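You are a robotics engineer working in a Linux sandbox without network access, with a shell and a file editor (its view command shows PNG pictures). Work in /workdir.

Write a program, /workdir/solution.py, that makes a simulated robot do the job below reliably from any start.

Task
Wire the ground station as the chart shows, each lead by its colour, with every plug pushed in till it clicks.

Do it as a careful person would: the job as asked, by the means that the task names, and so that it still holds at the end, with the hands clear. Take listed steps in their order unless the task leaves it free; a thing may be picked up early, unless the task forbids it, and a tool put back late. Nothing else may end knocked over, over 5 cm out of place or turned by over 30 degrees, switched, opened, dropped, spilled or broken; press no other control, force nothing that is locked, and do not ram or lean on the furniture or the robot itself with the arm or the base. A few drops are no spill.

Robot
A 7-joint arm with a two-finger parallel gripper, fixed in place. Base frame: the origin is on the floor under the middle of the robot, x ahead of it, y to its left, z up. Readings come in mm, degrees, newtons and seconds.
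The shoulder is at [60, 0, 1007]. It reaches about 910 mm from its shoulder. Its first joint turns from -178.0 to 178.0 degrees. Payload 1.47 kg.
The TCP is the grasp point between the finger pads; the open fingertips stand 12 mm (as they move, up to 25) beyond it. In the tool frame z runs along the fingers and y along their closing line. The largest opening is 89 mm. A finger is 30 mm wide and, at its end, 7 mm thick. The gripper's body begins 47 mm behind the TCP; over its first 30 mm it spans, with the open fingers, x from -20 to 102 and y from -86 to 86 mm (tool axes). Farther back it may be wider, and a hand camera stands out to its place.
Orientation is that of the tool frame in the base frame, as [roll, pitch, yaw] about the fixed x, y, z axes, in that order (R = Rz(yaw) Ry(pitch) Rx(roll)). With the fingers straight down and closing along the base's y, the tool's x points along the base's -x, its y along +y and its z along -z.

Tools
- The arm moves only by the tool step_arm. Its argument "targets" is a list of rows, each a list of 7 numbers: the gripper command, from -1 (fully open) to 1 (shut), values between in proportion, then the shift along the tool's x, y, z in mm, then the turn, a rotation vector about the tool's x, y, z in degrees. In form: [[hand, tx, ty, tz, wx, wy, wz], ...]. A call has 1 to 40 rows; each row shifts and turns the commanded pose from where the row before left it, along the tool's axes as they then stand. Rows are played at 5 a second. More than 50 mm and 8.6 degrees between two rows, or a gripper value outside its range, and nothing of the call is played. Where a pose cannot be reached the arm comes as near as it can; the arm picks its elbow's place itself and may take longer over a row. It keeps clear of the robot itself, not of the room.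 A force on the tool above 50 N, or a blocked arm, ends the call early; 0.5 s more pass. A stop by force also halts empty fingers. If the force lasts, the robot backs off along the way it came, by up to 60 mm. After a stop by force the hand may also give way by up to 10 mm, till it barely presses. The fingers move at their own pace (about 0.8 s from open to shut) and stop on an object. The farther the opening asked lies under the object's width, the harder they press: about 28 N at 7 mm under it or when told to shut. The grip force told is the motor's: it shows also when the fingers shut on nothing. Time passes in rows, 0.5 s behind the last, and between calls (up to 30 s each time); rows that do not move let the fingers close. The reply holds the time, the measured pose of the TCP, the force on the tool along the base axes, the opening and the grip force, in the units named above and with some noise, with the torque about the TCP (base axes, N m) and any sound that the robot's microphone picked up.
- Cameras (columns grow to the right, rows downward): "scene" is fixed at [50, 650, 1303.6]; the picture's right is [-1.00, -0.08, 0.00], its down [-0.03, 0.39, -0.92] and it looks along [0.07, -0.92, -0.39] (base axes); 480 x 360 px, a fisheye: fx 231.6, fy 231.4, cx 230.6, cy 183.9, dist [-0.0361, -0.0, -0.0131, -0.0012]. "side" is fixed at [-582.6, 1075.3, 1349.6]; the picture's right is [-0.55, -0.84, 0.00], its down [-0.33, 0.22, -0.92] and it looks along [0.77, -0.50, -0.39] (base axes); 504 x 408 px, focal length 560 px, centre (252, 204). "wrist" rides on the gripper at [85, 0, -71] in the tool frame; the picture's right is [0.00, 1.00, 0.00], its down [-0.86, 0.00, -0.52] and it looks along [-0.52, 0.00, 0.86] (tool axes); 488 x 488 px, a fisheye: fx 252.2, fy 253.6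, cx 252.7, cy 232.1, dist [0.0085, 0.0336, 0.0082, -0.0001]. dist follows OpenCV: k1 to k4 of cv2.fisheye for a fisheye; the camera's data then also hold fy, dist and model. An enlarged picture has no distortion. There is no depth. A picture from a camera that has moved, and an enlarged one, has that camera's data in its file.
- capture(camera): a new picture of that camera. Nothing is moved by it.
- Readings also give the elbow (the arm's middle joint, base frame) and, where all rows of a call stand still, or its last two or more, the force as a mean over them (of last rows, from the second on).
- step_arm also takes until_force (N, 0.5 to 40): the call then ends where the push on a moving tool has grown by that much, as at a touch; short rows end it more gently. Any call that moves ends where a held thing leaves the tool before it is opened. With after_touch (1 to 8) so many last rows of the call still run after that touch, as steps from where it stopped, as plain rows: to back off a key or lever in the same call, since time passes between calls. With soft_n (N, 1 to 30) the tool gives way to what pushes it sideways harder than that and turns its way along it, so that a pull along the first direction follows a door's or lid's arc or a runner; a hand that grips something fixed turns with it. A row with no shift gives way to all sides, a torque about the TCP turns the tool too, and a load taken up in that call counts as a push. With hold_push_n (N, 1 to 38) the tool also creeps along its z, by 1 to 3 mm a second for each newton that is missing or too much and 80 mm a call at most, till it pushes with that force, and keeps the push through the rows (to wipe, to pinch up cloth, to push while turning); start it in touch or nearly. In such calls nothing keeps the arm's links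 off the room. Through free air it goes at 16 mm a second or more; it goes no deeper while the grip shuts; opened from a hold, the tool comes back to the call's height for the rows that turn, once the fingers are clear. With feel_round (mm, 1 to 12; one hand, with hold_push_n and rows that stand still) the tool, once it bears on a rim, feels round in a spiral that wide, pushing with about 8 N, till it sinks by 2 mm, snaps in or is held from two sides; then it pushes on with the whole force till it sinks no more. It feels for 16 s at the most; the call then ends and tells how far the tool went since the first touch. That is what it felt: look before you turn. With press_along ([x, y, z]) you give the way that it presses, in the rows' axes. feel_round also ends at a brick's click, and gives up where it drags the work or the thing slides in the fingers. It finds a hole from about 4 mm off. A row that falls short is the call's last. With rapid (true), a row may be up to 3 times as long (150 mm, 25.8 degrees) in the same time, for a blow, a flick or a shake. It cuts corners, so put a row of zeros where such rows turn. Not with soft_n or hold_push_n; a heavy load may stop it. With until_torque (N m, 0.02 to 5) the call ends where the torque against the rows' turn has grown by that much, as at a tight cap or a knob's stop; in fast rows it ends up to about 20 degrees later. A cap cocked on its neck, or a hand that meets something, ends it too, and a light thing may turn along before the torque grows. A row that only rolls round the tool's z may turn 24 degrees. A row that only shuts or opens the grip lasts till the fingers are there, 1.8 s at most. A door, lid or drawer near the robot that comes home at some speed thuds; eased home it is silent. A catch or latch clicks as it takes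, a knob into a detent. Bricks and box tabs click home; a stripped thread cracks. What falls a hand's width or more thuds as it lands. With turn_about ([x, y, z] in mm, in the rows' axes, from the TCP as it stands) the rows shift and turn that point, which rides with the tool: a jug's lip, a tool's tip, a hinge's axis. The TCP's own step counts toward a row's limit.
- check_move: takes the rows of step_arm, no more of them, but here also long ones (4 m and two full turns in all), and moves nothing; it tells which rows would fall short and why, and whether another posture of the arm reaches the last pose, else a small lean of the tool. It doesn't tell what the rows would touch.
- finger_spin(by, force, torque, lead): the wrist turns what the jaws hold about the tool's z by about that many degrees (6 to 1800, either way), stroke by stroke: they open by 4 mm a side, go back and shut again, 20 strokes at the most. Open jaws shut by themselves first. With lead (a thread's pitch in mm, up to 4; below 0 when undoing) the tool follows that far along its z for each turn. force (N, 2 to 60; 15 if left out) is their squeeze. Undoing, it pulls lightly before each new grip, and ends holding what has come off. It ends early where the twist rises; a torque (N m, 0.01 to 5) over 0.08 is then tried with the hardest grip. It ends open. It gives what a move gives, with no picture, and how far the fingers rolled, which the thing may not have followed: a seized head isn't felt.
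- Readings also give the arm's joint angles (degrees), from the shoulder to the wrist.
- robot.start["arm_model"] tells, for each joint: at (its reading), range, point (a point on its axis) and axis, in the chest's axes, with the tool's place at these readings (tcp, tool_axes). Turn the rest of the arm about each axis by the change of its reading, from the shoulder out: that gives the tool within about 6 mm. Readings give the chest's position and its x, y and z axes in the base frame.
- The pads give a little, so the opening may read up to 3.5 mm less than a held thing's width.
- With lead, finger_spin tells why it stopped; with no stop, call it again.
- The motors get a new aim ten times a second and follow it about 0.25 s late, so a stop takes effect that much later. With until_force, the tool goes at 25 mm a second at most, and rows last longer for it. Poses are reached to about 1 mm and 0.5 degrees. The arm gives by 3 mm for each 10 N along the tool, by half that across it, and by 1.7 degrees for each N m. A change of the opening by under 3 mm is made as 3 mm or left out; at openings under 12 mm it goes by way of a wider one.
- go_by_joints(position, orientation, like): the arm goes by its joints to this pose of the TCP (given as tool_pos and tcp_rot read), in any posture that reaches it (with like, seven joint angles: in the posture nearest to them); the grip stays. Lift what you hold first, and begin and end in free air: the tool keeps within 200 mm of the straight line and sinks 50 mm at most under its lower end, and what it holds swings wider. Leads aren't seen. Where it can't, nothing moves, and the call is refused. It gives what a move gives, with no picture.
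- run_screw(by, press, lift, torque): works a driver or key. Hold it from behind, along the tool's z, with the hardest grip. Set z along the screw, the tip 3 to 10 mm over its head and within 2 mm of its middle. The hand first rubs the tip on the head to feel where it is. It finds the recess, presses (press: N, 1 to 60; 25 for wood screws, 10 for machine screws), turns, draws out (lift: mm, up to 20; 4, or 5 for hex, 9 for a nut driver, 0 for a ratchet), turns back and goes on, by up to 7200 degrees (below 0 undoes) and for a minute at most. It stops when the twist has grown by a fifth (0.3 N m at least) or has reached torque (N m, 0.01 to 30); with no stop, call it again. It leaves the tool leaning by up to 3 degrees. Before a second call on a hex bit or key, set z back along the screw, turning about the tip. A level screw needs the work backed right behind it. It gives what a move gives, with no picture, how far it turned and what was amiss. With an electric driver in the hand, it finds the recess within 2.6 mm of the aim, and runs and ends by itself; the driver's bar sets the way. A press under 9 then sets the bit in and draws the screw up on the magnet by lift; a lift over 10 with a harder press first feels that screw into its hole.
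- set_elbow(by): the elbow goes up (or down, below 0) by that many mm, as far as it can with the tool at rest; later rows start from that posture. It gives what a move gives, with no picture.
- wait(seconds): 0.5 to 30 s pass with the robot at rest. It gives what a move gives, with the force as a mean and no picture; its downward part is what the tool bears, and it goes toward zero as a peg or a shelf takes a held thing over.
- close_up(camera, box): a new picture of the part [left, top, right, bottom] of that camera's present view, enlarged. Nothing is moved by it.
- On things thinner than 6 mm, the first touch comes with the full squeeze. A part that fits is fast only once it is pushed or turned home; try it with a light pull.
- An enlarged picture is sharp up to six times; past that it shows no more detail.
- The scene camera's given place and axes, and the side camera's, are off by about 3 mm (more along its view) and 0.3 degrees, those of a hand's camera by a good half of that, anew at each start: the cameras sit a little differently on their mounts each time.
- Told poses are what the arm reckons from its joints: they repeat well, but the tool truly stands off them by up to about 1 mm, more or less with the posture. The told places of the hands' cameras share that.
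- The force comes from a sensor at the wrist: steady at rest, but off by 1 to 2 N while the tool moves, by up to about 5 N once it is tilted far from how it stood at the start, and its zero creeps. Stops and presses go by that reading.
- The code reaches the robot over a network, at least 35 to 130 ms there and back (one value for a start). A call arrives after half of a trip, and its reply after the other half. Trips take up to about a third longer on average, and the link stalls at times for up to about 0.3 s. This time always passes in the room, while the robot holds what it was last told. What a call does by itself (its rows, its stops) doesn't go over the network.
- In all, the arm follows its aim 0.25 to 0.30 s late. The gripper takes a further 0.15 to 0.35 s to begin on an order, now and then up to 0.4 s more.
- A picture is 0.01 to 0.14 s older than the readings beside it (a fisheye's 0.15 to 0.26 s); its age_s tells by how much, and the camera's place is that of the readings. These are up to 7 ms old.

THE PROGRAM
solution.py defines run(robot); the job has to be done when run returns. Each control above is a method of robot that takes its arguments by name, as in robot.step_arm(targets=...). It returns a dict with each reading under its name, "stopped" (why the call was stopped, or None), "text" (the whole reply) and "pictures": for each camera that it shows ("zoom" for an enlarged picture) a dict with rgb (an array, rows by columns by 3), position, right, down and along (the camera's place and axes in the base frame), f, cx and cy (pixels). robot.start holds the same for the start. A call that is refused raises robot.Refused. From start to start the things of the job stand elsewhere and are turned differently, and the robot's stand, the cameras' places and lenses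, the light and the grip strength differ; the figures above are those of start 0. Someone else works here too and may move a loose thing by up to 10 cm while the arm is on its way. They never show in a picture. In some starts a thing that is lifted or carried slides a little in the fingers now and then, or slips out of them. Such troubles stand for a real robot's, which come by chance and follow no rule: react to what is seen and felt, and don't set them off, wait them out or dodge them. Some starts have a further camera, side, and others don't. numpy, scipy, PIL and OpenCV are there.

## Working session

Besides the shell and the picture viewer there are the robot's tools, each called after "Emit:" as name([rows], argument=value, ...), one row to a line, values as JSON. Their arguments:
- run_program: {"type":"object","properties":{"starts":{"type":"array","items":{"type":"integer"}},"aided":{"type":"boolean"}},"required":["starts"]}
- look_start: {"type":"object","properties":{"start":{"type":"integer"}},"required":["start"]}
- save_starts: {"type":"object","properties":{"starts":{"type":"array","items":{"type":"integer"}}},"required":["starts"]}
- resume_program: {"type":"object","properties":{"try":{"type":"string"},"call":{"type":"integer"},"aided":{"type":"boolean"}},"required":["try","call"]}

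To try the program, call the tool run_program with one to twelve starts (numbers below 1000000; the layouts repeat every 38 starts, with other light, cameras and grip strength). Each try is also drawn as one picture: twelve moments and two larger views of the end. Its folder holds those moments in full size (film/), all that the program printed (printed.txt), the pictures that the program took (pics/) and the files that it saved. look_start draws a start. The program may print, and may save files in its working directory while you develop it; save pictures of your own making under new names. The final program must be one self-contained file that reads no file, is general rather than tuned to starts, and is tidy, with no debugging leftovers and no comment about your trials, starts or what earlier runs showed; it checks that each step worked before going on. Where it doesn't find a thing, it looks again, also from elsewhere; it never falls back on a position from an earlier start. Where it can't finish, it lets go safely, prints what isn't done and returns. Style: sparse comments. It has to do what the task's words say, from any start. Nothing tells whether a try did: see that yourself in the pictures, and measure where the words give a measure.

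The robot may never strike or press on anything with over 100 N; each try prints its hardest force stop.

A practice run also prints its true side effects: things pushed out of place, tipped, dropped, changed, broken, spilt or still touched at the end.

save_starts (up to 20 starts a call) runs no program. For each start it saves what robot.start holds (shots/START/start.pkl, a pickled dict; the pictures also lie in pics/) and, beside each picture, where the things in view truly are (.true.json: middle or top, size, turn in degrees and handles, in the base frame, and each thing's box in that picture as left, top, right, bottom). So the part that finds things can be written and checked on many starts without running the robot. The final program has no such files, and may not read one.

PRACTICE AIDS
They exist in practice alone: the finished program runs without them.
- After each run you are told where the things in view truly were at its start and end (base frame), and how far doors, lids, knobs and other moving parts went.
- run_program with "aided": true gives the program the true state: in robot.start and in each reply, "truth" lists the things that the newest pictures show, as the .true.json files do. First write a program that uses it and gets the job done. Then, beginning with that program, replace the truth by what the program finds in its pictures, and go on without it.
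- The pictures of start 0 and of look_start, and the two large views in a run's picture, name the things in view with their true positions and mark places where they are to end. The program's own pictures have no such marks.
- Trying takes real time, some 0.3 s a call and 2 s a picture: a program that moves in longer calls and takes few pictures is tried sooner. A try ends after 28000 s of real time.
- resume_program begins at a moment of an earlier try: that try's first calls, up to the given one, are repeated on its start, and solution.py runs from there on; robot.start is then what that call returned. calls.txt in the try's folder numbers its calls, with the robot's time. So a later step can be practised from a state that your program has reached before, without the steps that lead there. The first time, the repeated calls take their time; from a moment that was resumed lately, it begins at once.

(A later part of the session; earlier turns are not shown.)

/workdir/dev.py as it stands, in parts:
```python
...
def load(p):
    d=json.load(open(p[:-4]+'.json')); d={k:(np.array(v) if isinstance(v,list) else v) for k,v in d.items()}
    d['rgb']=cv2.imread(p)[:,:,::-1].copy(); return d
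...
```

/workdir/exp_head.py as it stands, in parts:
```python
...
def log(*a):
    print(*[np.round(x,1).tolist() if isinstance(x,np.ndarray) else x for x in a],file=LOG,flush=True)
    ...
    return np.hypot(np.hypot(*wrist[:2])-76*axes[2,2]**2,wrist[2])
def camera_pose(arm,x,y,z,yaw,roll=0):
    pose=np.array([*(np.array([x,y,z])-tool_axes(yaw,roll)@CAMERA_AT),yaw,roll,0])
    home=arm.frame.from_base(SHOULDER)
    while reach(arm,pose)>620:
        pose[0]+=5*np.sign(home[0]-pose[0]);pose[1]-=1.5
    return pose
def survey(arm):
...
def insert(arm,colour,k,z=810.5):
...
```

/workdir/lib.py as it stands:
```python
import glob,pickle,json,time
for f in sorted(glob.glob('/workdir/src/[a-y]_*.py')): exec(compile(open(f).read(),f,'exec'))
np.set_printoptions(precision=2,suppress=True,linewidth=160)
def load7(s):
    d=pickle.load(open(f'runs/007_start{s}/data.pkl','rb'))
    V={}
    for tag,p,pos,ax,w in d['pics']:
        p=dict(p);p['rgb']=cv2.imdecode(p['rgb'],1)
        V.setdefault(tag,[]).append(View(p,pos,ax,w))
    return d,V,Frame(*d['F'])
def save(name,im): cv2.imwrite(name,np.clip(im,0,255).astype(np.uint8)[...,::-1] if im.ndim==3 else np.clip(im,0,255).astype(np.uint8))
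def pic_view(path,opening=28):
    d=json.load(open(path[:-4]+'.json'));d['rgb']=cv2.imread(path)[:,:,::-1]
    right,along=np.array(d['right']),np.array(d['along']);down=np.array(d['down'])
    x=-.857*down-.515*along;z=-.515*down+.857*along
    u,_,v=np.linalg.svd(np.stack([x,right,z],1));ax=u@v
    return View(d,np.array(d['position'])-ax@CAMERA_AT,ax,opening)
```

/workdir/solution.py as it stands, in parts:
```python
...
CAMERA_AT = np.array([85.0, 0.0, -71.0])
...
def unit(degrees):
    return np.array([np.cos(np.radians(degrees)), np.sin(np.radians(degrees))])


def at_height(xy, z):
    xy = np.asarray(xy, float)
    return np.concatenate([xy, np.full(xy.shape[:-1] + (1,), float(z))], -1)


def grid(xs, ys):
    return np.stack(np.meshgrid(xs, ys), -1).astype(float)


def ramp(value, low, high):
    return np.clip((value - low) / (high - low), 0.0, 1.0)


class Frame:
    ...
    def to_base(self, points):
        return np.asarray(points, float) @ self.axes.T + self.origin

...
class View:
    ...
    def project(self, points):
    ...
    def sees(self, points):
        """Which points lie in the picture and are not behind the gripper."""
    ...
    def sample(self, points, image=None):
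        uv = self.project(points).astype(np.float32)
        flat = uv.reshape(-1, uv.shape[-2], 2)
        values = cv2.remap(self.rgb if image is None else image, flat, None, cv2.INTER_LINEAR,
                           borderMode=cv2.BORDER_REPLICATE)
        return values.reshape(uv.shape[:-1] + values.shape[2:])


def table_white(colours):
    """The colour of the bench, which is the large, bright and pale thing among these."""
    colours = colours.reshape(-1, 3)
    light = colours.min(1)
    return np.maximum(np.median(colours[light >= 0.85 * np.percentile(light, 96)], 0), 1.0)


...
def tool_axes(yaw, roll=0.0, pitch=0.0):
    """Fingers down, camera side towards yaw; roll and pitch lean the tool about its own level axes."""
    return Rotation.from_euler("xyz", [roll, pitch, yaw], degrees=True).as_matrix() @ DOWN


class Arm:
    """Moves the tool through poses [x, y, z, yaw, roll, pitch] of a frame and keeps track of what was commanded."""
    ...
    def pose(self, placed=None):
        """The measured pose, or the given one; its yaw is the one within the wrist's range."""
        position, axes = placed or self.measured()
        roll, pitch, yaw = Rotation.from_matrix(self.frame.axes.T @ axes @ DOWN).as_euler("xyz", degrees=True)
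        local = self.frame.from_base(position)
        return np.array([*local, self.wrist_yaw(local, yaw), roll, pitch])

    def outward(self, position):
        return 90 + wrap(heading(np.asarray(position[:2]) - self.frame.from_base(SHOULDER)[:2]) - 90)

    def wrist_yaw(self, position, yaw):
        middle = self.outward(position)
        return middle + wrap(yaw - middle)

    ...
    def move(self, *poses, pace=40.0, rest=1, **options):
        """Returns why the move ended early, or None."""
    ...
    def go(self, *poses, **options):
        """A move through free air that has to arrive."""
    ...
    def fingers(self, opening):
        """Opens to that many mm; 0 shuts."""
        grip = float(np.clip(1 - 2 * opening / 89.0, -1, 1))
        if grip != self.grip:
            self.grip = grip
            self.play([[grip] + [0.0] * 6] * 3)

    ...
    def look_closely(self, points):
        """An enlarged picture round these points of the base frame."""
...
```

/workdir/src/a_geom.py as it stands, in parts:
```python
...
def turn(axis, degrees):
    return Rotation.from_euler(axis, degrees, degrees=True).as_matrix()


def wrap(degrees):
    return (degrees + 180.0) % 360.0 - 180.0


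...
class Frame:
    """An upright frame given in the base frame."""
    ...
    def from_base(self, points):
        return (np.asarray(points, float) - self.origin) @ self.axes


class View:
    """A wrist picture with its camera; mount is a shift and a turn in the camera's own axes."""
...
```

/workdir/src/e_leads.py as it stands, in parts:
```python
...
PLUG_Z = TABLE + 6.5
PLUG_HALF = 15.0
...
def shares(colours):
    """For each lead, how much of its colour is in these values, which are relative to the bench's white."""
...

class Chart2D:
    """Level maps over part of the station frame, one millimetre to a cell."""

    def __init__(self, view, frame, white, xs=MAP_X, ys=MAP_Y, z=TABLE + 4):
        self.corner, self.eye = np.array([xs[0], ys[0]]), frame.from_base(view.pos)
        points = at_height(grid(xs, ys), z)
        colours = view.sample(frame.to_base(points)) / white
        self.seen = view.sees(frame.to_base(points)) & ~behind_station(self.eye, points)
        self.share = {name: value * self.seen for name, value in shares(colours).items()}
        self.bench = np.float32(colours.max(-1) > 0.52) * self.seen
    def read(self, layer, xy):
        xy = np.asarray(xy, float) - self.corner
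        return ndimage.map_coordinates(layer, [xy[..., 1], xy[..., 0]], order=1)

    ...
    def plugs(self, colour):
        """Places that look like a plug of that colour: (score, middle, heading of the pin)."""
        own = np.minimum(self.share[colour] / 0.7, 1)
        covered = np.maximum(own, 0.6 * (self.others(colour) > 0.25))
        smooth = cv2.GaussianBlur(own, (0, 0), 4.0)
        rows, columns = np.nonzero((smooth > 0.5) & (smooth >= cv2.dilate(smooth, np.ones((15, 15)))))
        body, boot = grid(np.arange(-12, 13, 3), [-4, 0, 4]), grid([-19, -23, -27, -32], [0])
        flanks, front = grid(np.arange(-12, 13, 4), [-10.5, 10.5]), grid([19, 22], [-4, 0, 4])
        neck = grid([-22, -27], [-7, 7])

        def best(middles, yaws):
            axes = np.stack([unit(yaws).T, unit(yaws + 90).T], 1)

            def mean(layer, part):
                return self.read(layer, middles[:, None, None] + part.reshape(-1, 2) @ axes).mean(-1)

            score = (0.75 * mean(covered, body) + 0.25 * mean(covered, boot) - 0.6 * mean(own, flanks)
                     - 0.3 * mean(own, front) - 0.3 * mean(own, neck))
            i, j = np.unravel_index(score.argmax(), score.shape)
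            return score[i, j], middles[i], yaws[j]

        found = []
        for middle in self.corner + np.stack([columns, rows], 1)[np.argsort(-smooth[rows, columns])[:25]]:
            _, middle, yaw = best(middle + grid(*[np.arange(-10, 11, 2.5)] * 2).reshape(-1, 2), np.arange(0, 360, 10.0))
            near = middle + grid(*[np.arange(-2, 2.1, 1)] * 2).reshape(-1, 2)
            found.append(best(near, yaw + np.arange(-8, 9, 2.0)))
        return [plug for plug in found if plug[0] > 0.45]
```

View /tmp/a.png

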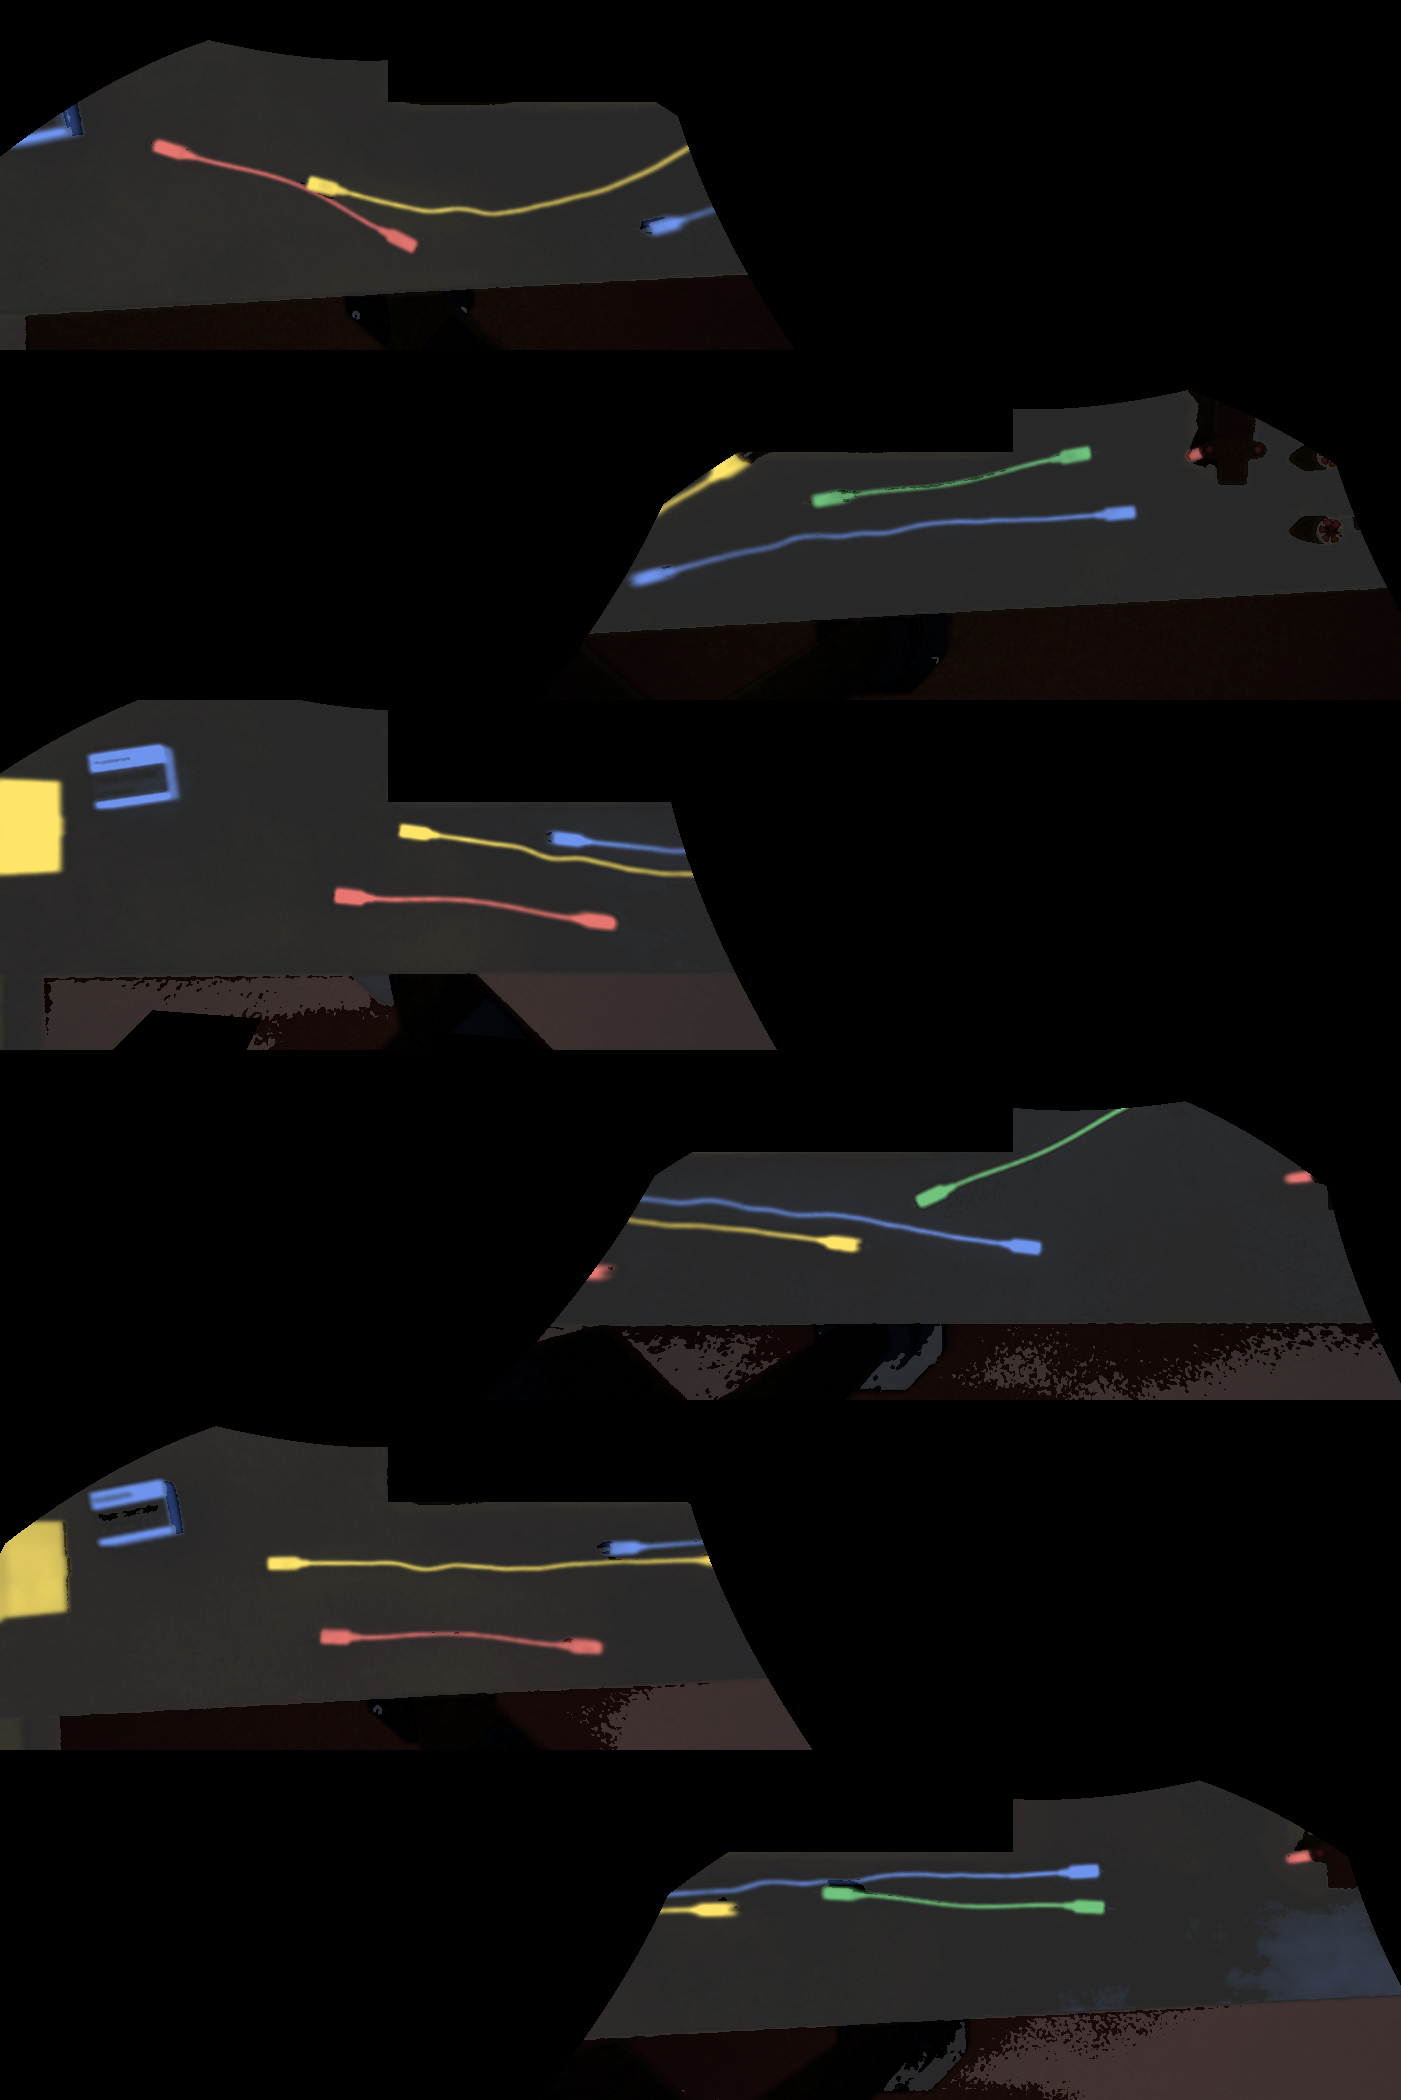

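```bash
cd /workdir; python3 - <<'EOF'
s=open('src/e_leads.py').read()
s=s.replace('class Chart2D:\n    """Level maps over part of the station frame, one millimetre to a cell."""','class BenchMap:\n    """What one view shows of the bench in the station frame, a millimetre to a cell."""')
s=s.replace("return [plug for plug in found if plug[0] > 0.45]","return [plug for plug in found if plug[0] > 0.7]")
open('src/e_leads.py','w').write(s)
EOF
cat > src/f_fit.py <<'EOF'


def plug_axes(yaw, pitch):
    return Rotation.from_euler("yz", [pitch, yaw], degrees=True).as_matrix()


def plug_parts(width):
    """Corners of a plug's body, boot and pin; x runs from the body's middle towards the pin."""
    corners = np.array([[a * p, b * q] for p, q in ((1, 0.72), (0.72, 1)) for a in (-1, 1) for b in (-1, 1)])

    def stack(*rings):
        return np.concatenate([np.insert(corners * radius, 0, x, axis=1) for x, radius in rings])

    return [stack((PLUG_HALF, width), (-11.5, width), (-PLUG_HALF, 4.5)), stack((-PLUG_HALF, 3.7), (-25, 2.6)),
            stack((PLUG_HALF, 3.2), (PLUG_HALF + 14, 3.2))]


def outside(corners, pixels):
    """Roughly how far the pixels lie outside the hull of these corners."""
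    hull = corners[cv2.convexHull(np.float32(corners), returnPoints=False)[:, 0]]
    sides = np.roll(hull, -1, 0) - hull
    normals = sides[:, ::-1] * [1, -1] / (np.linalg.norm(sides, axis=1, keepdims=True) + 1e-9)
    return (pixels @ normals.T - np.sum(hull * normals, 1)).max(1)


def fit_plug(views, frame, white, colour, guess, slack):
    """Fits [x, y, z, yaw, pitch] of a plug's body to its outline in the views. Also returns the misfit, 0 to 1."""
    start, slack = np.array([*guess, 6.6]), np.array([*slack, 0.5])

    def outlines(view, values):
        axes = plug_axes(*values[3:5])
        return [view.project(frame.to_base(values[:3] + part @ axes.T)) for part in plug_parts(values[5])]

    def evidence(view, share, values, blur):
        scale = view.focal[0] / np.linalg.norm(frame.to_base(values[:3]) - view.pos)
        body, boot, pin = outlines(view, values)
        margin, step = (2 + 3 * blur) * scale, max(0.6 * blur * scale, 1)
        low = np.maximum(np.vstack([body, boot]).min(0) - margin, 0)
        high = np.minimum(np.vstack([body, boot]).max(0) + margin, np.array(view.rgb.shape[1::-1]) - 1)
        pixels = grid(np.arange(low[0], high[0], step), np.arange(low[1], high[1], step)).reshape(-1, 2)
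        own = cv2.GaussianBlur(ramp(share[colour], 0.15, 0.55), (0, 0), 0.8 * blur * scale)
        hidden = np.max([value for name, value in share.items() if name != colour], 0) > 0.25
        hidden = cv2.dilate(np.uint8(hidden), np.ones((int(scale) + 1,) * 2))
        columns, rows = np.rint(pixels).astype(int).T
        keep = (hidden[rows, columns] == 0) & (outside(pin, pixels) > 0.5 * scale) & (outside(body, pixels) < margin)
        return pixels[keep], own[rows, columns][keep], 0.47 * blur * scale

    def misses(values):
        errors = []
        for view, (pixels, own, soft) in zip(views, targets):
            body, boot, _ = outlines(view, values)
            depth = np.minimum(outside(body, pixels), outside(boot, pixels))
            errors.append((0.5 - 0.5 * np.tanh(depth / soft / 2) - own) * 60 / np.sqrt(len(own)))
        return np.concatenate([*errors, (values - start) / slack])

    colours, values = [shares(view.rgb / white) for view in views], start
    for blur in (3.0, 1.2, 0.6):
        targets = [evidence(view, share, values, blur) for view, share in zip(views, colours)]
        if min(len(own) for _, own, _ in targets) < 40:
            return start[:5], 1.0
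        fit = least_squares(lambda change: misses(values + change - 10), np.full(6, 10.0), diff_step=0.01, max_nfev=12)
        values = values + fit.x - 10
    fit_plug.width = values[5]
    return values[:5], float(np.sqrt(np.sum(fit.fun[:-6] ** 2) / len(views)) / 60)
EOF
python3 - <<'EOF'
s=open('/workdir/exp_head.py').read()
s=s.replace("def camera_pose(arm,x,y,z,yaw,roll=0):\n    pose=np.array([*(np.array([x,y,z])-tool_axes(yaw,roll)@CAMERA_AT),yaw,roll,0])","def camera_pose(arm,x,y,z,yaw,roll=0,pitch=0):\n    pose=np.array([*(np.array([x,y,z])-tool_axes(yaw,roll,pitch)@CAMERA_AT),yaw,roll,pitch])")
open('/workdir/exp_head.py','w').write(s)
EOF
cat > e5.py <<'EOF'

def pack(v):
    d=dict(v.__dict__);d['rgb']=cv2.imencode('.png',np.uint8(v.rgb))[1];return d
def run(robot):
    arm=Arm(robot);survey(arm);F=arm.frame;D={'F':(F.origin,F.yaw),'hover':[]}
    left=arm.outward([-75,-100])>90
    arm.go(camera_pose(arm,-75,-20,1130,170 if left else 10,-35 if left else 35),rest=2)
    D['chart']=[pack(arm.look_closely(F.to_base([[-310,370,820],[160,370,820],[-310,490,1010],[160,490,1010]])))]
    log('chart',arm.state['joint angles'])
    V=[];T={}
    for x in (-340,0,340):
        arm.go(camera_pose(arm,x,-80,1040,90,0,-20),rest=2);r=robot.capture(camera='wrist');V.append(arm.view(r['pictures']['wrist']))
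        T.update({(t['name'],tuple(t['centre'])):t for t in r['truth'] if t['name'].endswith('plug')});log('top',arm.state['joint angles'])
    D['top']=[pack(v) for v in V];D['truth']=list(T.values())
    P=F.to_base(at_height(grid(np.arange(-450,450,6),np.arange(-20,-110,-6)),753));v=V[1]
    white=D['white']=table_white(v.sample(P)[v.sees(P)])
    held=False
    for c,side in (('blue',-1),('green',-1),('yellow',1),('red',1)):
        found=[p for v in V for p in BenchMap(v,F,white).plugs(c) if p[0]>0.85]
        if not found: continue
        _,xy,yaw=max(found,key=lambda p:side*p[1][0]);yaw=arm.wrist_yaw(xy,yaw)
        box=F.to_base(at_height(xy+grid([-30,30],[-30,30]).reshape(-1,2),PLUG_Z));vs=[]
        for back in (100,4):
            arm.go([*(xy-back*unit(yaw)),885,yaw],rest=2);vs.append(arm.look_closely(box))
        g=[*xy,PLUG_Z,yaw,0];p,e=fit_plug(vs,F,white,c,g,[10,10,6,10,10])
        H={'c':c,'guess':g,'views':[pack(v) for v in vs]};D['hover'].append(H)
        if c=='red' and p[1]<-70:
            xy=p[:2]-4*unit(p[3]);arm.fingers(20);arm.go([*xy,800,p[3]]);arm.move([*xy,776.7,p[3]],pace=5,until_force=6,rest=2)
            H['at']=arm.pose();arm.fingers(0);H['w']=arm.state['grip_width'];H['hand']=[]
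            for z in (811,835):
                arm.move([*xy,z,p[3]],pace=20,rest=2)
                H['hand'].append((arm.pose(),pack(arm.look_closely(F.to_base(at_height(xy+grid([-28,28],[-28,28]).reshape(-1,2),z-20))))))
            arm.move([*xy,778,p[3]],pace=20);arm.fingers(20);arm.move([*xy,880,p[3]])
    pickle.dump(D,open('data.pkl','wb'))
EOF
cat src/[a-f]_*.py exp_head.py e5.py > solution.py
```

```text
(no output)
```

Emit:
run_program(starts=[38,41,43,48,55,56,62,74], aided=true)

```text
start 38: the program ran to its end; ended at 76 s after 45 calls; force stops 0; side effects: none; picture: runs/013_start38/film.png
truly, at the start (base frame, mm): red lead middle [167.0, 548.0, 754.0]; red plug middle [86.0, 639.0, 756.0], turned 40.0 degrees; red plug middle [244.0, 453.0, 756.0], turned -140.0 degrees; yellow lead middle [321.0, 479.0, 753.0]; yellow plug middle [178.0, 646.0, 756.0], turned 41.0 degrees; yellow plug middle [467.0, 316.0, 756.0], turned -139.0 degrees; green lead middle [622.0, 164.0, 755.0]; green plug middle [563.0, 273.0, 757.0], turned 28.0 degrees; green plug middle [698.0, 65.0, 757.0], turned -140.0 degrees; blue lead middle [563.0, 227.0, 753.0]; blue plug middle [376.0, 365.0, 756.0], turned 53.0 degrees; blue plug middle [746.0, 85.0, 756.0], turned -127.0 degrees
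truly, at the end (base frame, mm): red lead middle [168.0, 548.0, 754.0]; red plug middle [87.0, 640.0, 756.0], turned 40.0 degrees; red plug middle [244.0, 453.0, 757.0], turned -140.0 degrees; yellow lead middle [321.0, 479.0, 753.0]; yellow plug middle [178.0, 646.0, 756.0], turned 41.0 degrees; yellow plug middle [467.0, 316.0, 756.0], turned -139.0 degrees; green lead middle [622.0, 164.0, 755.0]; green plug middle [563.0, 273.0, 757.0], turned 28.0 degrees; green plug middle [698.0, 65.0, 757.0], turned -140.0 degrees; blue lead middle [563.0, 227.0, 753.0]; blue plug middle [376.0, 365.0, 756.0], turned 53.0 degrees; blue plug middle [746.0, 85.0, 756.0], turned -127.0 degrees; ground station middle [577.0, 473.0, 848.0], turned -45.0 degrees; controller box middle [76.0, 839.0, 759.0], turned -37.0 degrees
truly, parts that move: yellow mailer right inner wall turns from 90 (shut) to 0 (open) degrees: -0 at the start, -0 to -0 on the way, -0 at the end

start 41: the program ran to its end; ended at 77 s after 45 calls; force stops 0; side effects: none; picture: runs/013_start41/film.png
truly, at the start (base frame, mm): red lead middle [83.0, 583.0, 754.0]; red plug middle [2.0, 674.0, 756.0], turned 42.0 degrees; red plug middle [160.0, 487.0, 756.0], turned -139.0 degrees; yellow lead middle [183.0, 443.0, 753.0]; yellow plug middle [29.0, 598.0, 756.0], turned 54.0 degrees; yellow plug middle [328.0, 278.0, 756.0], turned -140.0 degrees; green lead middle [494.0, 209.0, 755.0]; green plug middle [392.0, 280.0, 757.0], turned 53.0 degrees; blue lead middle [466.0, 216.0, 753.0]; blue plug middle [307.0, 384.0, 756.0], turned 43.0 degrees; blue plug middle [625.0, 49.0, 757.0], turned -128.0 degrees
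truly, at the end (base frame, mm): red lead middle [83.0, 582.0, 754.0]; red plug middle [4.0, 675.0, 756.0], turned 38.0 degrees; red plug middle [160.0, 487.0, 757.0], turned -139.0 degrees; yellow lead middle [182.0, 442.0, 753.0]; yellow plug middle [29.0, 599.0, 757.0], turned 51.0 degrees; yellow plug middle [328.0, 278.0, 757.0], turned -140.0 degrees; green lead middle [494.0, 209.0, 755.0]; green plug middle [392.0, 280.0, 757.0], turned 53.0 degrees; blue lead middle [466.0, 216.0, 753.0]; blue plug middle [307.0, 384.0, 756.0], turned 43.0 degrees; blue plug middle [625.0, 49.0, 757.0], turned -128.0 degrees; ground station middle [436.0, 525.0, 848.0], turned -46.0 degrees; controller box middle [-30.0, 875.0, 759.0], turned -37.0 degrees
truly, parts that move: yellow mailer right inner wall turns from 90 (shut) to 0 (open) degrees: -0 at the start, -0 to -0 on the way, -0 at the end; yellow mailer right wall top turns from 90 (shut) to 0 (open) degrees: -0 at the start, -0 to -0 on the way, -0 at the end

start 43: the program ran to its end; ended at 82 s after 45 calls; force stops 0; side effects: none; picture: runs/013_start43/film.png
truly, at the start (base frame, mm): red lead middle [360.0, -209.0, 754.0]; red plug middle [426.0, -106.0, 756.0], turned -34.0 degrees; red plug middle [289.0, -309.0, 756.0], turned 146.0 degrees; yellow lead middle [370.0, -308.0, 753.0]; yellow plug middle [552.0, -185.0, 756.0], turned -55.0 degrees; yellow plug middle [191.0, -436.0, 756.0], turned 125.0 degrees; green lead middle [1.0, -634.0, 754.0]; green plug middle [98.0, -556.0, 756.0], turned -50.0 degrees; green plug middle [-92.0, -717.0, 756.0], turned 130.0 degrees; blue lead middle [42.0, -496.0, 753.0]; blue plug middle [206.0, -332.0, 756.0], turned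 -46.0 degrees; blue plug middle [-127.0, -656.0, 756.0], turned 134.0 degrees
truly, at the end (base frame, mm): red lead middle [360.0, -209.0, 754.0]; red plug middle [427.0, -106.0, 756.0], turned -35.0 degrees; red plug middle [290.0, -308.0, 757.0], turned 146.0 degrees; yellow lead middle [370.0, -308.0, 753.0]; yellow plug middle [552.0, -185.0, 756.0], turned -55.0 degrees; yellow plug middle [191.0, -436.0, 756.0], turned 125.0 degrees; green lead middle [1.0, -634.0, 754.0]; green plug middle [98.0, -556.0, 756.0], turned -50.0 degrees; green plug middle [-92.0, -717.0, 756.0], turned 130.0 degrees; blue lead middle [42.0, -496.0, 753.0]; blue plug middle [206.0, -332.0, 756.0], turned -46.0 degrees; blue plug middle [-127.0, -656.0, 756.0], turned 134.0 degrees; ground station middle [267.0, -625.0, 848.0], turned -136.0 degrees; controller box middle [663.0, -111.0, 759.0], turned -127.0 degrees

start 48: the program ran to its end; ended at 81 s after 45 calls; force stops 0; side effects: none; picture: runs/013_start48/film.png
truly, at the start (base frame, mm): red lead middle [322.0, 483.0, 754.0]; red plug middle [229.0, 563.0, 756.0], turned 48.0 degrees; red plug middle [410.0, 398.0, 756.0], turned -132.0 degrees; yellow lead middle [434.0, 444.0, 753.0]; yellow plug middle [284.0, 604.0, 756.0], turned 44.0 degrees; yellow plug middle [588.0, 288.0, 756.0], turned -136.0 degrees; green lead middle [768.0, 99.0, 754.0]; green plug middle [657.0, 156.0, 756.0], turned 61.0 degrees; green plug middle [881.0, 47.0, 756.0], turned -120.0 degrees; blue lead middle [684.0, 157.0, 754.0]; blue plug middle [507.0, 306.0, 756.0], turned 49.0 degrees; blue plug middle [855.0, 1.0, 757.0], turned -126.0 degrees
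truly, at the end (base frame, mm): red lead middle [322.0, 483.0, 754.0]; red plug middle [230.0, 564.0, 757.0], turned 47.0 degrees; red plug middle [410.0, 398.0, 757.0], turned -132.0 degrees; yellow lead middle [434.0, 444.0, 753.0]; yellow plug middle [284.0, 604.0, 756.0], turned 44.0 degrees; yellow plug middle [588.0, 288.0, 756.0], turned -136.0 degrees; green lead middle [768.0, 99.0, 754.0]; green plug middle [657.0, 156.0, 756.0], turned 61.0 degrees; blue lead middle [684.0, 157.0, 754.0]; blue plug middle [507.0, 306.0, 756.0], turned 49.0 degrees; ground station middle [708.0, 441.0, 848.0], turned -49.0 degrees; controller box middle [217.0, 769.0, 759.0], turned -37.0 degrees
truly, parts that move: yellow mailer right inner wall turns from 90 (shut) to 0 (open) degrees: -0 at the start, -0 to -0 on the way, -0 at the end; yellow mailer right outer wall turns from 90 (shut) to 0 (open) degrees: -0 at the start, -0 to -0 on the way, -0 at the end; yellow mailer right wall top turns from 90 (shut) to 0 (open) degrees: -0 at the start, -0 to -0 on the way, -0 at the end

start 55: the program ran to its end; ended at 78 s after 45 calls; force stops 0; side effects: none; picture: runs/013_start55/film.png
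truly, at the start (base frame, mm): red lead middle [249.0, 505.0, 754.0]; red plug middle [158.0, 586.0, 756.0], turned 47.0 degrees; red plug middle [336.0, 419.0, 756.0], turned -133.0 degrees; yellow lead middle [354.0, 378.0, 753.0]; yellow plug middle [199.0, 534.0, 756.0], turned 45.0 degrees; yellow plug middle [512.0, 226.0, 756.0], turned -135.0 degrees; green lead middle [642.0, 159.0, 754.0]; green plug middle [564.0, 256.0, 756.0], turned 40.0 degrees; green plug middle [725.0, 66.0, 756.0], turned -140.0 degrees; blue lead middle [629.0, 205.0, 753.0]; blue plug middle [460.0, 365.0, 756.0], turned 46.0 degrees; blue plug middle [793.0, 41.0, 756.0], turned -134.0 degrees
truly, at the end (base frame, mm): red lead middle [249.0, 505.0, 754.0]; red plug middle [159.0, 587.0, 757.0], turned 46.0 degrees; red plug middle [337.0, 420.0, 757.0], turned -133.0 degrees; yellow lead middle [354.0, 378.0, 753.0]; yellow plug middle [199.0, 534.0, 757.0], turned 45.0 degrees; yellow plug middle [512.0, 226.0, 757.0], turned -135.0 degrees; green lead middle [642.0, 159.0, 754.0]; green plug middle [564.0, 256.0, 756.0], turned 40.0 degrees; green plug middle [725.0, 66.0, 756.0], turned -140.0 degrees; blue lead middle [629.0, 205.0, 753.0]; blue plug middle [460.0, 365.0, 756.0], turned 46.0 degrees; blue plug middle [793.0, 41.0, 756.0], turned -134.0 degrees; ground station middle [646.0, 414.0, 848.0], turned -45.0 degrees

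start 56: the program ran to its end; ended at 79 s after 45 calls; force stops 0; side effects: none; picture: runs/013_start56/film.png
truly, at the start (base frame, mm): red lead middle [153.0, 429.0, 754.0]; red plug middle [104.0, 541.0, 756.0], turned 24.0 degrees; red plug middle [188.0, 312.0, 756.0], turned -165.0 degrees; yellow lead middle [314.0, 245.0, 754.0]; yellow plug middle [176.0, 408.0, 756.0], turned -154.0 degrees; yellow plug middle [503.0, 145.0, 756.0], turned 75.0 degrees; green lead middle [638.0, -28.0, 754.0]; green plug middle [542.0, 51.0, 756.0], turned 52.0 degrees; green plug middle [738.0, -103.0, 756.0], turned -128.0 degrees; blue lead middle [553.0, -13.0, 753.0]; blue plug middle [371.0, 130.0, 756.0], turned 57.0 degrees; blue plug middle [722.0, -172.0, 756.0], turned -133.0 degrees; ground station middle [595.0, 275.0, 848.0], turned -48.0 degrees
truly, at the end (base frame, mm): red lead middle [152.0, 429.0, 754.0]; red plug middle [105.0, 542.0, 756.0], turned 23.0 degrees; red plug middle [188.0, 312.0, 756.0], turned -164.0 degrees; yellow lead middle [314.0, 245.0, 754.0]; yellow plug middle [176.0, 408.0, 756.0], turned -154.0 degrees; yellow plug middle [503.0, 145.0, 756.0], turned 75.0 degrees; green lead middle [638.0, -28.0, 754.0]; green plug middle [542.0, 51.0, 756.0], turned 52.0 degrees; blue lead middle [553.0, -13.0, 753.0]; blue plug middle [371.0, 130.0, 756.0], turned 57.0 degrees; controller box middle [40.0, 663.0, 759.0], turned -37.0 degrees; ground station middle [595.0, 275.0, 848.0], turned -48.0 degrees
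truly, parts that move: yellow mailer right inner wall turns from 90 (shut) to 0 (open) degrees: -0 at the start, -0 to -0 on the way, -0 at the end

start 62: the program ran to its end; ended at 65 s after 35 calls; force stops 0; side effects: none; picture: runs/013_start62/film.png
truly, at the start (base frame, mm): red lead middle [297.0, 557.0, 754.0]; red plug middle [228.0, 659.0, 756.0], turned 33.0 degrees; red plug middle [360.0, 453.0, 756.0], turned -147.0 degrees; yellow lead middle [306.0, 451.0, 755.0]; yellow plug middle [155.0, 610.0, 756.0], turned 45.0 degrees; yellow plug middle [431.0, 274.0, 757.0], turned -159.0 degrees; green lead middle [729.0, 119.0, 754.0]; green plug middle [621.0, 181.0, 756.0], turned 64.0 degrees; green plug middle [839.0, 61.0, 757.0], turned -119.0 degrees; blue lead middle [552.0, 243.0, 753.0]; blue plug middle [364.0, 380.0, 756.0], turned 52.0 degrees; blue plug middle [735.0, 100.0, 756.0], turned -126.0 degrees; ground station middle [588.0, 491.0, 848.0], turned -46.0 degrees
truly, at the end (base frame, mm): red lead middle [297.0, 557.0, 754.0]; red plug middle [228.0, 659.0, 756.0], turned 33.0 degrees; red plug middle [360.0, 453.0, 756.0], turned -147.0 degrees; yellow lead middle [306.0, 451.0, 755.0]; yellow plug middle [155.0, 610.0, 756.0], turned 45.0 degrees; yellow plug middle [431.0, 274.0, 757.0], turned -159.0 degrees; green lead middle [729.0, 119.0, 754.0]; green plug middle [621.0, 181.0, 756.0], turned 64.0 degrees; green plug middle [839.0, 61.0, 757.0], turned -119.0 degrees; blue lead middle [552.0, 243.0, 753.0]; blue plug middle [364.0, 380.0, 756.0], turned 52.0 degrees; blue plug middle [735.0, 100.0, 756.0], turned -126.0 degrees; ground station middle [588.0, 491.0, 848.0], turned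 -46.0 degrees; controller box middle [111.0, 804.0, 759.0], turned -37.0 degrees
truly, parts that move: yellow mailer right inner wall turns from 90 (shut) to 0 (open) degrees: -0 at the start, -0 to -0 on the way, -0 at the end; yellow mailer right wall top turns from 90 (shut) to 0 (open) degrees: -0 at the start, -0 to -0 on the way, -0 at the end; yellow mailer right front ear turns from 90 (shut) to 0 (open) degrees: -0 at the start, -0 to -0 on the way, -0 at the end

start 74: the program ran to its end; ended at 78 s after 45 calls; force stops 0; side effects: none; picture: runs/013_start74/film.png
truly, at the start (base frame, mm): red lead middle [196.0, 309.0, 754.0]; red plug middle [116.0, 401.0, 756.0], turned 40.0 degrees; red plug middle [272.0, 213.0, 756.0], turned -140.0 degrees; yellow lead middle [280.0, 326.0, 753.0]; yellow plug middle [134.0, 490.0, 756.0], turned 42.0 degrees; yellow plug middle [430.0, 166.0, 756.0], turned -138.0 degrees; green lead middle [598.0, -11.0, 754.0]; green plug middle [522.0, 88.0, 756.0], turned 39.0 degrees; green plug middle [678.0, -106.0, 756.0], turned -141.0 degrees; blue lead middle [537.0, 89.0, 753.0]; blue plug middle [370.0, 251.0, 756.0], turned 45.0 degrees; blue plug middle [699.0, -77.0, 756.0], turned -135.0 degrees; ground station middle [564.0, 316.0, 848.0], turned -48.0 degrees
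truly, at the end (base frame, mm): red lead middle [197.0, 310.0, 754.0]; red plug middle [117.0, 403.0, 757.0], turned 39.0 degrees; red plug middle [272.0, 214.0, 757.0], turned -140.0 degrees; yellow lead middle [280.0, 326.0, 753.0]; yellow plug middle [134.0, 490.0, 756.0], turned 42.0 degrees; yellow plug middle [430.0, 166.0, 756.0], turned -138.0 degrees; green lead middle [598.0, -11.0, 754.0]; green plug middle [522.0, 88.0, 756.0], turned 39.0 degrees; green plug middle [678.0, -106.0, 756.0], turned -141.0 degrees; blue lead middle [537.0, 89.0, 753.0]; blue plug middle [370.0, 251.0, 756.0], turned 45.0 degrees; blue plug middle [699.0, -77.0, 756.0], turned -135.0 degrees; ground station middle [564.0, 316.0, 848.0], turned -48.0 degrees
truly, parts that move: yellow mailer right inner wall turns from 90 (shut) to 0 (open) degrees: -0 at the start, -0 to -0 on the way, -0 at the end; yellow mailer right wall top turns from 90 (shut) to 0 (open) degrees: -0 at the start, -0 to -0 on the way, -0 at the end; yellow mailer right outer wall turns from 90 (shut) to 0 (open) degrees: -0 at the start, -0 to -0 on the way, -0 at the end
```

```bash
cd /workdir; cat >> lib.py <<'EOF'
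def unpack(d):
    v=View.__new__(View);v.__dict__.update(d);v.rgb=np.float32(cv2.imdecode(d['rgb'],1));return v
def draw_plug(v,F,p,w=6.6):
    im=np.uint8(v.rgb).copy()
    for part in plug_parts(w)[:2]:
        uv=v.project(F.to_base(p[:3]+part@plug_axes(*p[3:5]).T))
        cv2.polylines(im,[np.int32(cv2.convexHull(np.float32(uv))*16)],True,(0,0,0),1,cv2.LINE_AA,4)
    return im
def tile(ims,cols,w=244):
    ims=[cv2.resize(np.uint8(i),(w,w*i.shape[0]//i.shape[1]),interpolation=cv2.INTER_AREA) for i in ims]
    while len(ims)%cols: ims.append(ims[0]*0)
    return np.vstack([np.hstack(ims[i:i+cols]) for i in range(0,len(ims),cols)])
EOF
cat > t8.py <<'EOF'
from lib import *
ims=[];ch=[]
for r in sorted(glob.glob('runs/013_*')):
    D=pickle.load(open(r+'/data.pkl','rb'));F=Frame(*D['F']);white=D['white']
    ch.append(unpack(D['chart'][0]).rgb)
    for H in D['hover']:
        vs=[unpack(d) for d in H['views']];t0=time.time()
        p,e=fit_plug(vs,F,white,H['c'],H['guess'],[10,10,6,10,10])
        t=min((t for t in D['truth'] if t['name']==H['c']+' plug'),key=lambda t:np.linalg.norm(F.from_base(t['centre'])-p[:3]))
        d=(F.from_base(t['centre'])-p[:3])@turn('z',p[3])
        print(r[-2:],H['c'][0],'z,pitch',p[[2,4]],'d',d[:2],round(wrap(2*(t['yaw']+90-F.yaw-p[3]))/2,1),t['tilt'],'w %.2f e %.3f t %.1f'%(fit_plug.width,e,time.time()-t0))
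        if r[-2:] in('38','56','74'): ims+=[draw_plug(v,F,p,fit_plug.width) for v in vs]
        for pose,d in H.get('hand',[]):
            v=unpack(d);g=np.array([*(pose[:2]+4*unit(pose[3])),pose[2]-H['at'][2]+p[2],pose[3],0])
            q,e=fit_plug([v],F,white,H['c'],g,[3,3,3,2,5]);print('      hand',H['w'],(q-g)[:3]@turn('z',g[3]),(q-g)[3:],'w %.2f e %.3f'%(fit_plug.width,e))
            if r[-2:] in('38','56','74','41'): ims.append(draw_plug(v,F,q,fit_plug.width))
save('/tmp/a.png',tile(ims,8));save('/tmp/b.png',tile(ch,4,400))
EOF
python3 t8.py
```

```text
38 b z,pitch [757.54 -11.07] d [-0.01  0.05] 0.3 90 w 6.32 e 0.057 t 0.5
38 g z,pitch [755.55  20.01] d [ 3.11 -0.3 ] -0.3 88 w 6.21 e 0.082 t 0.4
38 y z,pitch [759.    -8.43] d [2.27 0.42] -0.2 90 w 6.33 e 0.046 t 0.4
38 r z,pitch [758.74  -8.62] d [-0.11  0.82] -0.1 90 w 6.38 e 0.063 t 0.6
      hand 12.8 [-1.   -0.28 -2.49] [ 0.47 -3.48] w 5.87 e 0.145
      hand 12.8 [-1.28 -0.03 -2.49] [ 0.51 -3.5 ] w 5.81 e 0.165
41 b z,pitch [755.65   5.45] d [ 0.72 -0.16] 0.1 90 w 6.45 e 0.058 t 0.8
41 g z,pitch [757.03   3.93] d [2.96 0.5 ] -0.0 89 w 6.42 e 0.059 t 0.8
41 y z,pitch [756.9    4.32] d [3.08 0.53] 0.1 90 w 6.49 e 0.060 t 0.5
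41 r z,pitch [756.02   4.88] d [0.48 0.51] -0.1 90 w 6.56 e 0.055 t 0.4
      hand 12.9 [-1.17 -0.69  0.54] [ 0.22 -2.96] w 5.96 e 0.136
      hand 12.9 [-1.44 -0.39  0.58] [ 0.22 -3.29] w 5.95 e 0.143
43 b z,pitch [756.48   4.88] d [0.74 0.04] -0.2 90 w 6.44 e 0.060 t 0.8
43 g z,pitch [756.56   5.46] d [2.83 0.41] -0.3 90 w 6.39 e 0.074 t 0.7
43 y z,pitch [755.91   4.94] d [2.85 0.13] 0.3 90 w 6.46 e 0.052 t 0.6
43 r z,pitch [756.52   4.73] d [1.11 0.44] 0.0 90 w 6.50 e 0.053 t 0.8
      hand 12.7 [ 0.56 -0.64  1.19] [ 0.36 -3.48] w 5.90 e 0.136
      hand 12.7 [ 0.74 -0.53  1.23] [ 0.44 -2.77] w 6.00 e 0.096
48 b z,pitch [758.02  -9.12] d [ 0.52 -0.14] 0.4 90 w 6.35 e 0.051 t 0.9
48 g z,pitch [758.91 -10.5 ] d [ 2.12 -0.49] -0.4 90 w 6.26 e 0.054 t 0.5
48 y z,pitch [759.16  -8.4 ] d [2.28 0.23] -0.0 90 w 6.36 e 0.067 t 0.5
48 r z,pitch [758.85  -8.06] d [ 0.53 -0.12] 0.3 90 w 6.38 e 0.078 t 0.4
      hand 12.9 [ 0.63 -0.52 -0.32] [ 0.76 -4.17] w 5.76 e 0.114
      hand 12.9 [ 0.89 -0.13 -0.06] [ 0.75 -4.39] w 5.69 e 0.132
55 b z,pitch [757.85 -10.49] d [0.86 0.56] 0.5 90 w 6.24 e 0.062 t 0.5
55 g z,pitch [758.47 -11.09] d [2.78 0.83] 0.0 90 w 6.30 e 0.076 t 0.7
55 y z,pitch [758.79  -7.74] d [2.59 0.23] -0.4 90 w 6.42 e 0.062 t 0.5
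55 r z,pitch [759.25  -8.12] d [ 0.16 -0.47] 0.1 90 w 6.39 e 0.054 t 0.5
      hand 12.8 [-0.54  0.07 -1.09] [ 0.55 -3.99] w 5.82 e 0.142
      hand 12.8 [-0.59  0.25 -0.9 ] [ 0.49 -3.85] w 5.86 e 0.130
56 b z,pitch [756.42   5.81] d [ 0.98 -0.55] -0.0 90 w 6.46 e 0.060 t 0.5
56 g z,pitch [755.98   4.82] d [ 3.09 -0.19] 0.2 90 w 6.42 e 0.063 t 0.7
56 y z,pitch [769.88 -29.64] d [4.14 0.02] 0.2 91 w 5.65 e 0.222 t 0.7
56 r z,pitch [757.27   3.89] d [ 0.96 -0.51] -0.4 90 w 6.48 e 0.086 t 0.7
      hand 12.8 [-1.41 -0.5  -2.24] [ 0.6  -2.92] w 6.08 e 0.159
      hand 12.8 [-1.08 -0.5  -2.52] [ 0.62 -2.25] w 6.16 e 0.140
62 b z,pitch [757.39  -9.88] d [0.73 0.38] -0.6 91 w 6.28 e 0.057 t 0.8
62 g z,pitch [761.3   -7.62] d [2.3 0.2] -0.1 89 w 6.23 e 0.080 t 0.4
62 y z,pitch [757.17   3.79] d [3.46 0.05] -0.4 86 w 6.47 e 0.052 t 0.6
62 r z,pitch [756.7    4.34] d [0.3  0.03] 0.3 90 w 6.41 e 0.051 t 0.6
74 b z,pitch [758.92 -12.55] d [ 0.97 -0.03] 0.2 90 w 6.28 e 0.059 t 0.8
74 g z,pitch [758.73 -10.94] d [2.28 0.05] 0.2 90 w 6.31 e 0.059 t 0.7
74 y z,pitch [757.96  -6.42] d [2.3  0.73] -0.4 90 w 6.42 e 0.062 t 0.8
74 r z,pitch [755.45   6.87] d [1.02 0.17] 0.3 90 w 6.54 e 0.067 t 0.6
      hand 12.7 [ 0.11 -0.46  0.01] [ 0.61 -3.62] w 6.01 e 0.149
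      hand 12.7 [-0.25 -0.45  0.27] [ 0.59 -3.3 ] w 6.04 e 0.127
```

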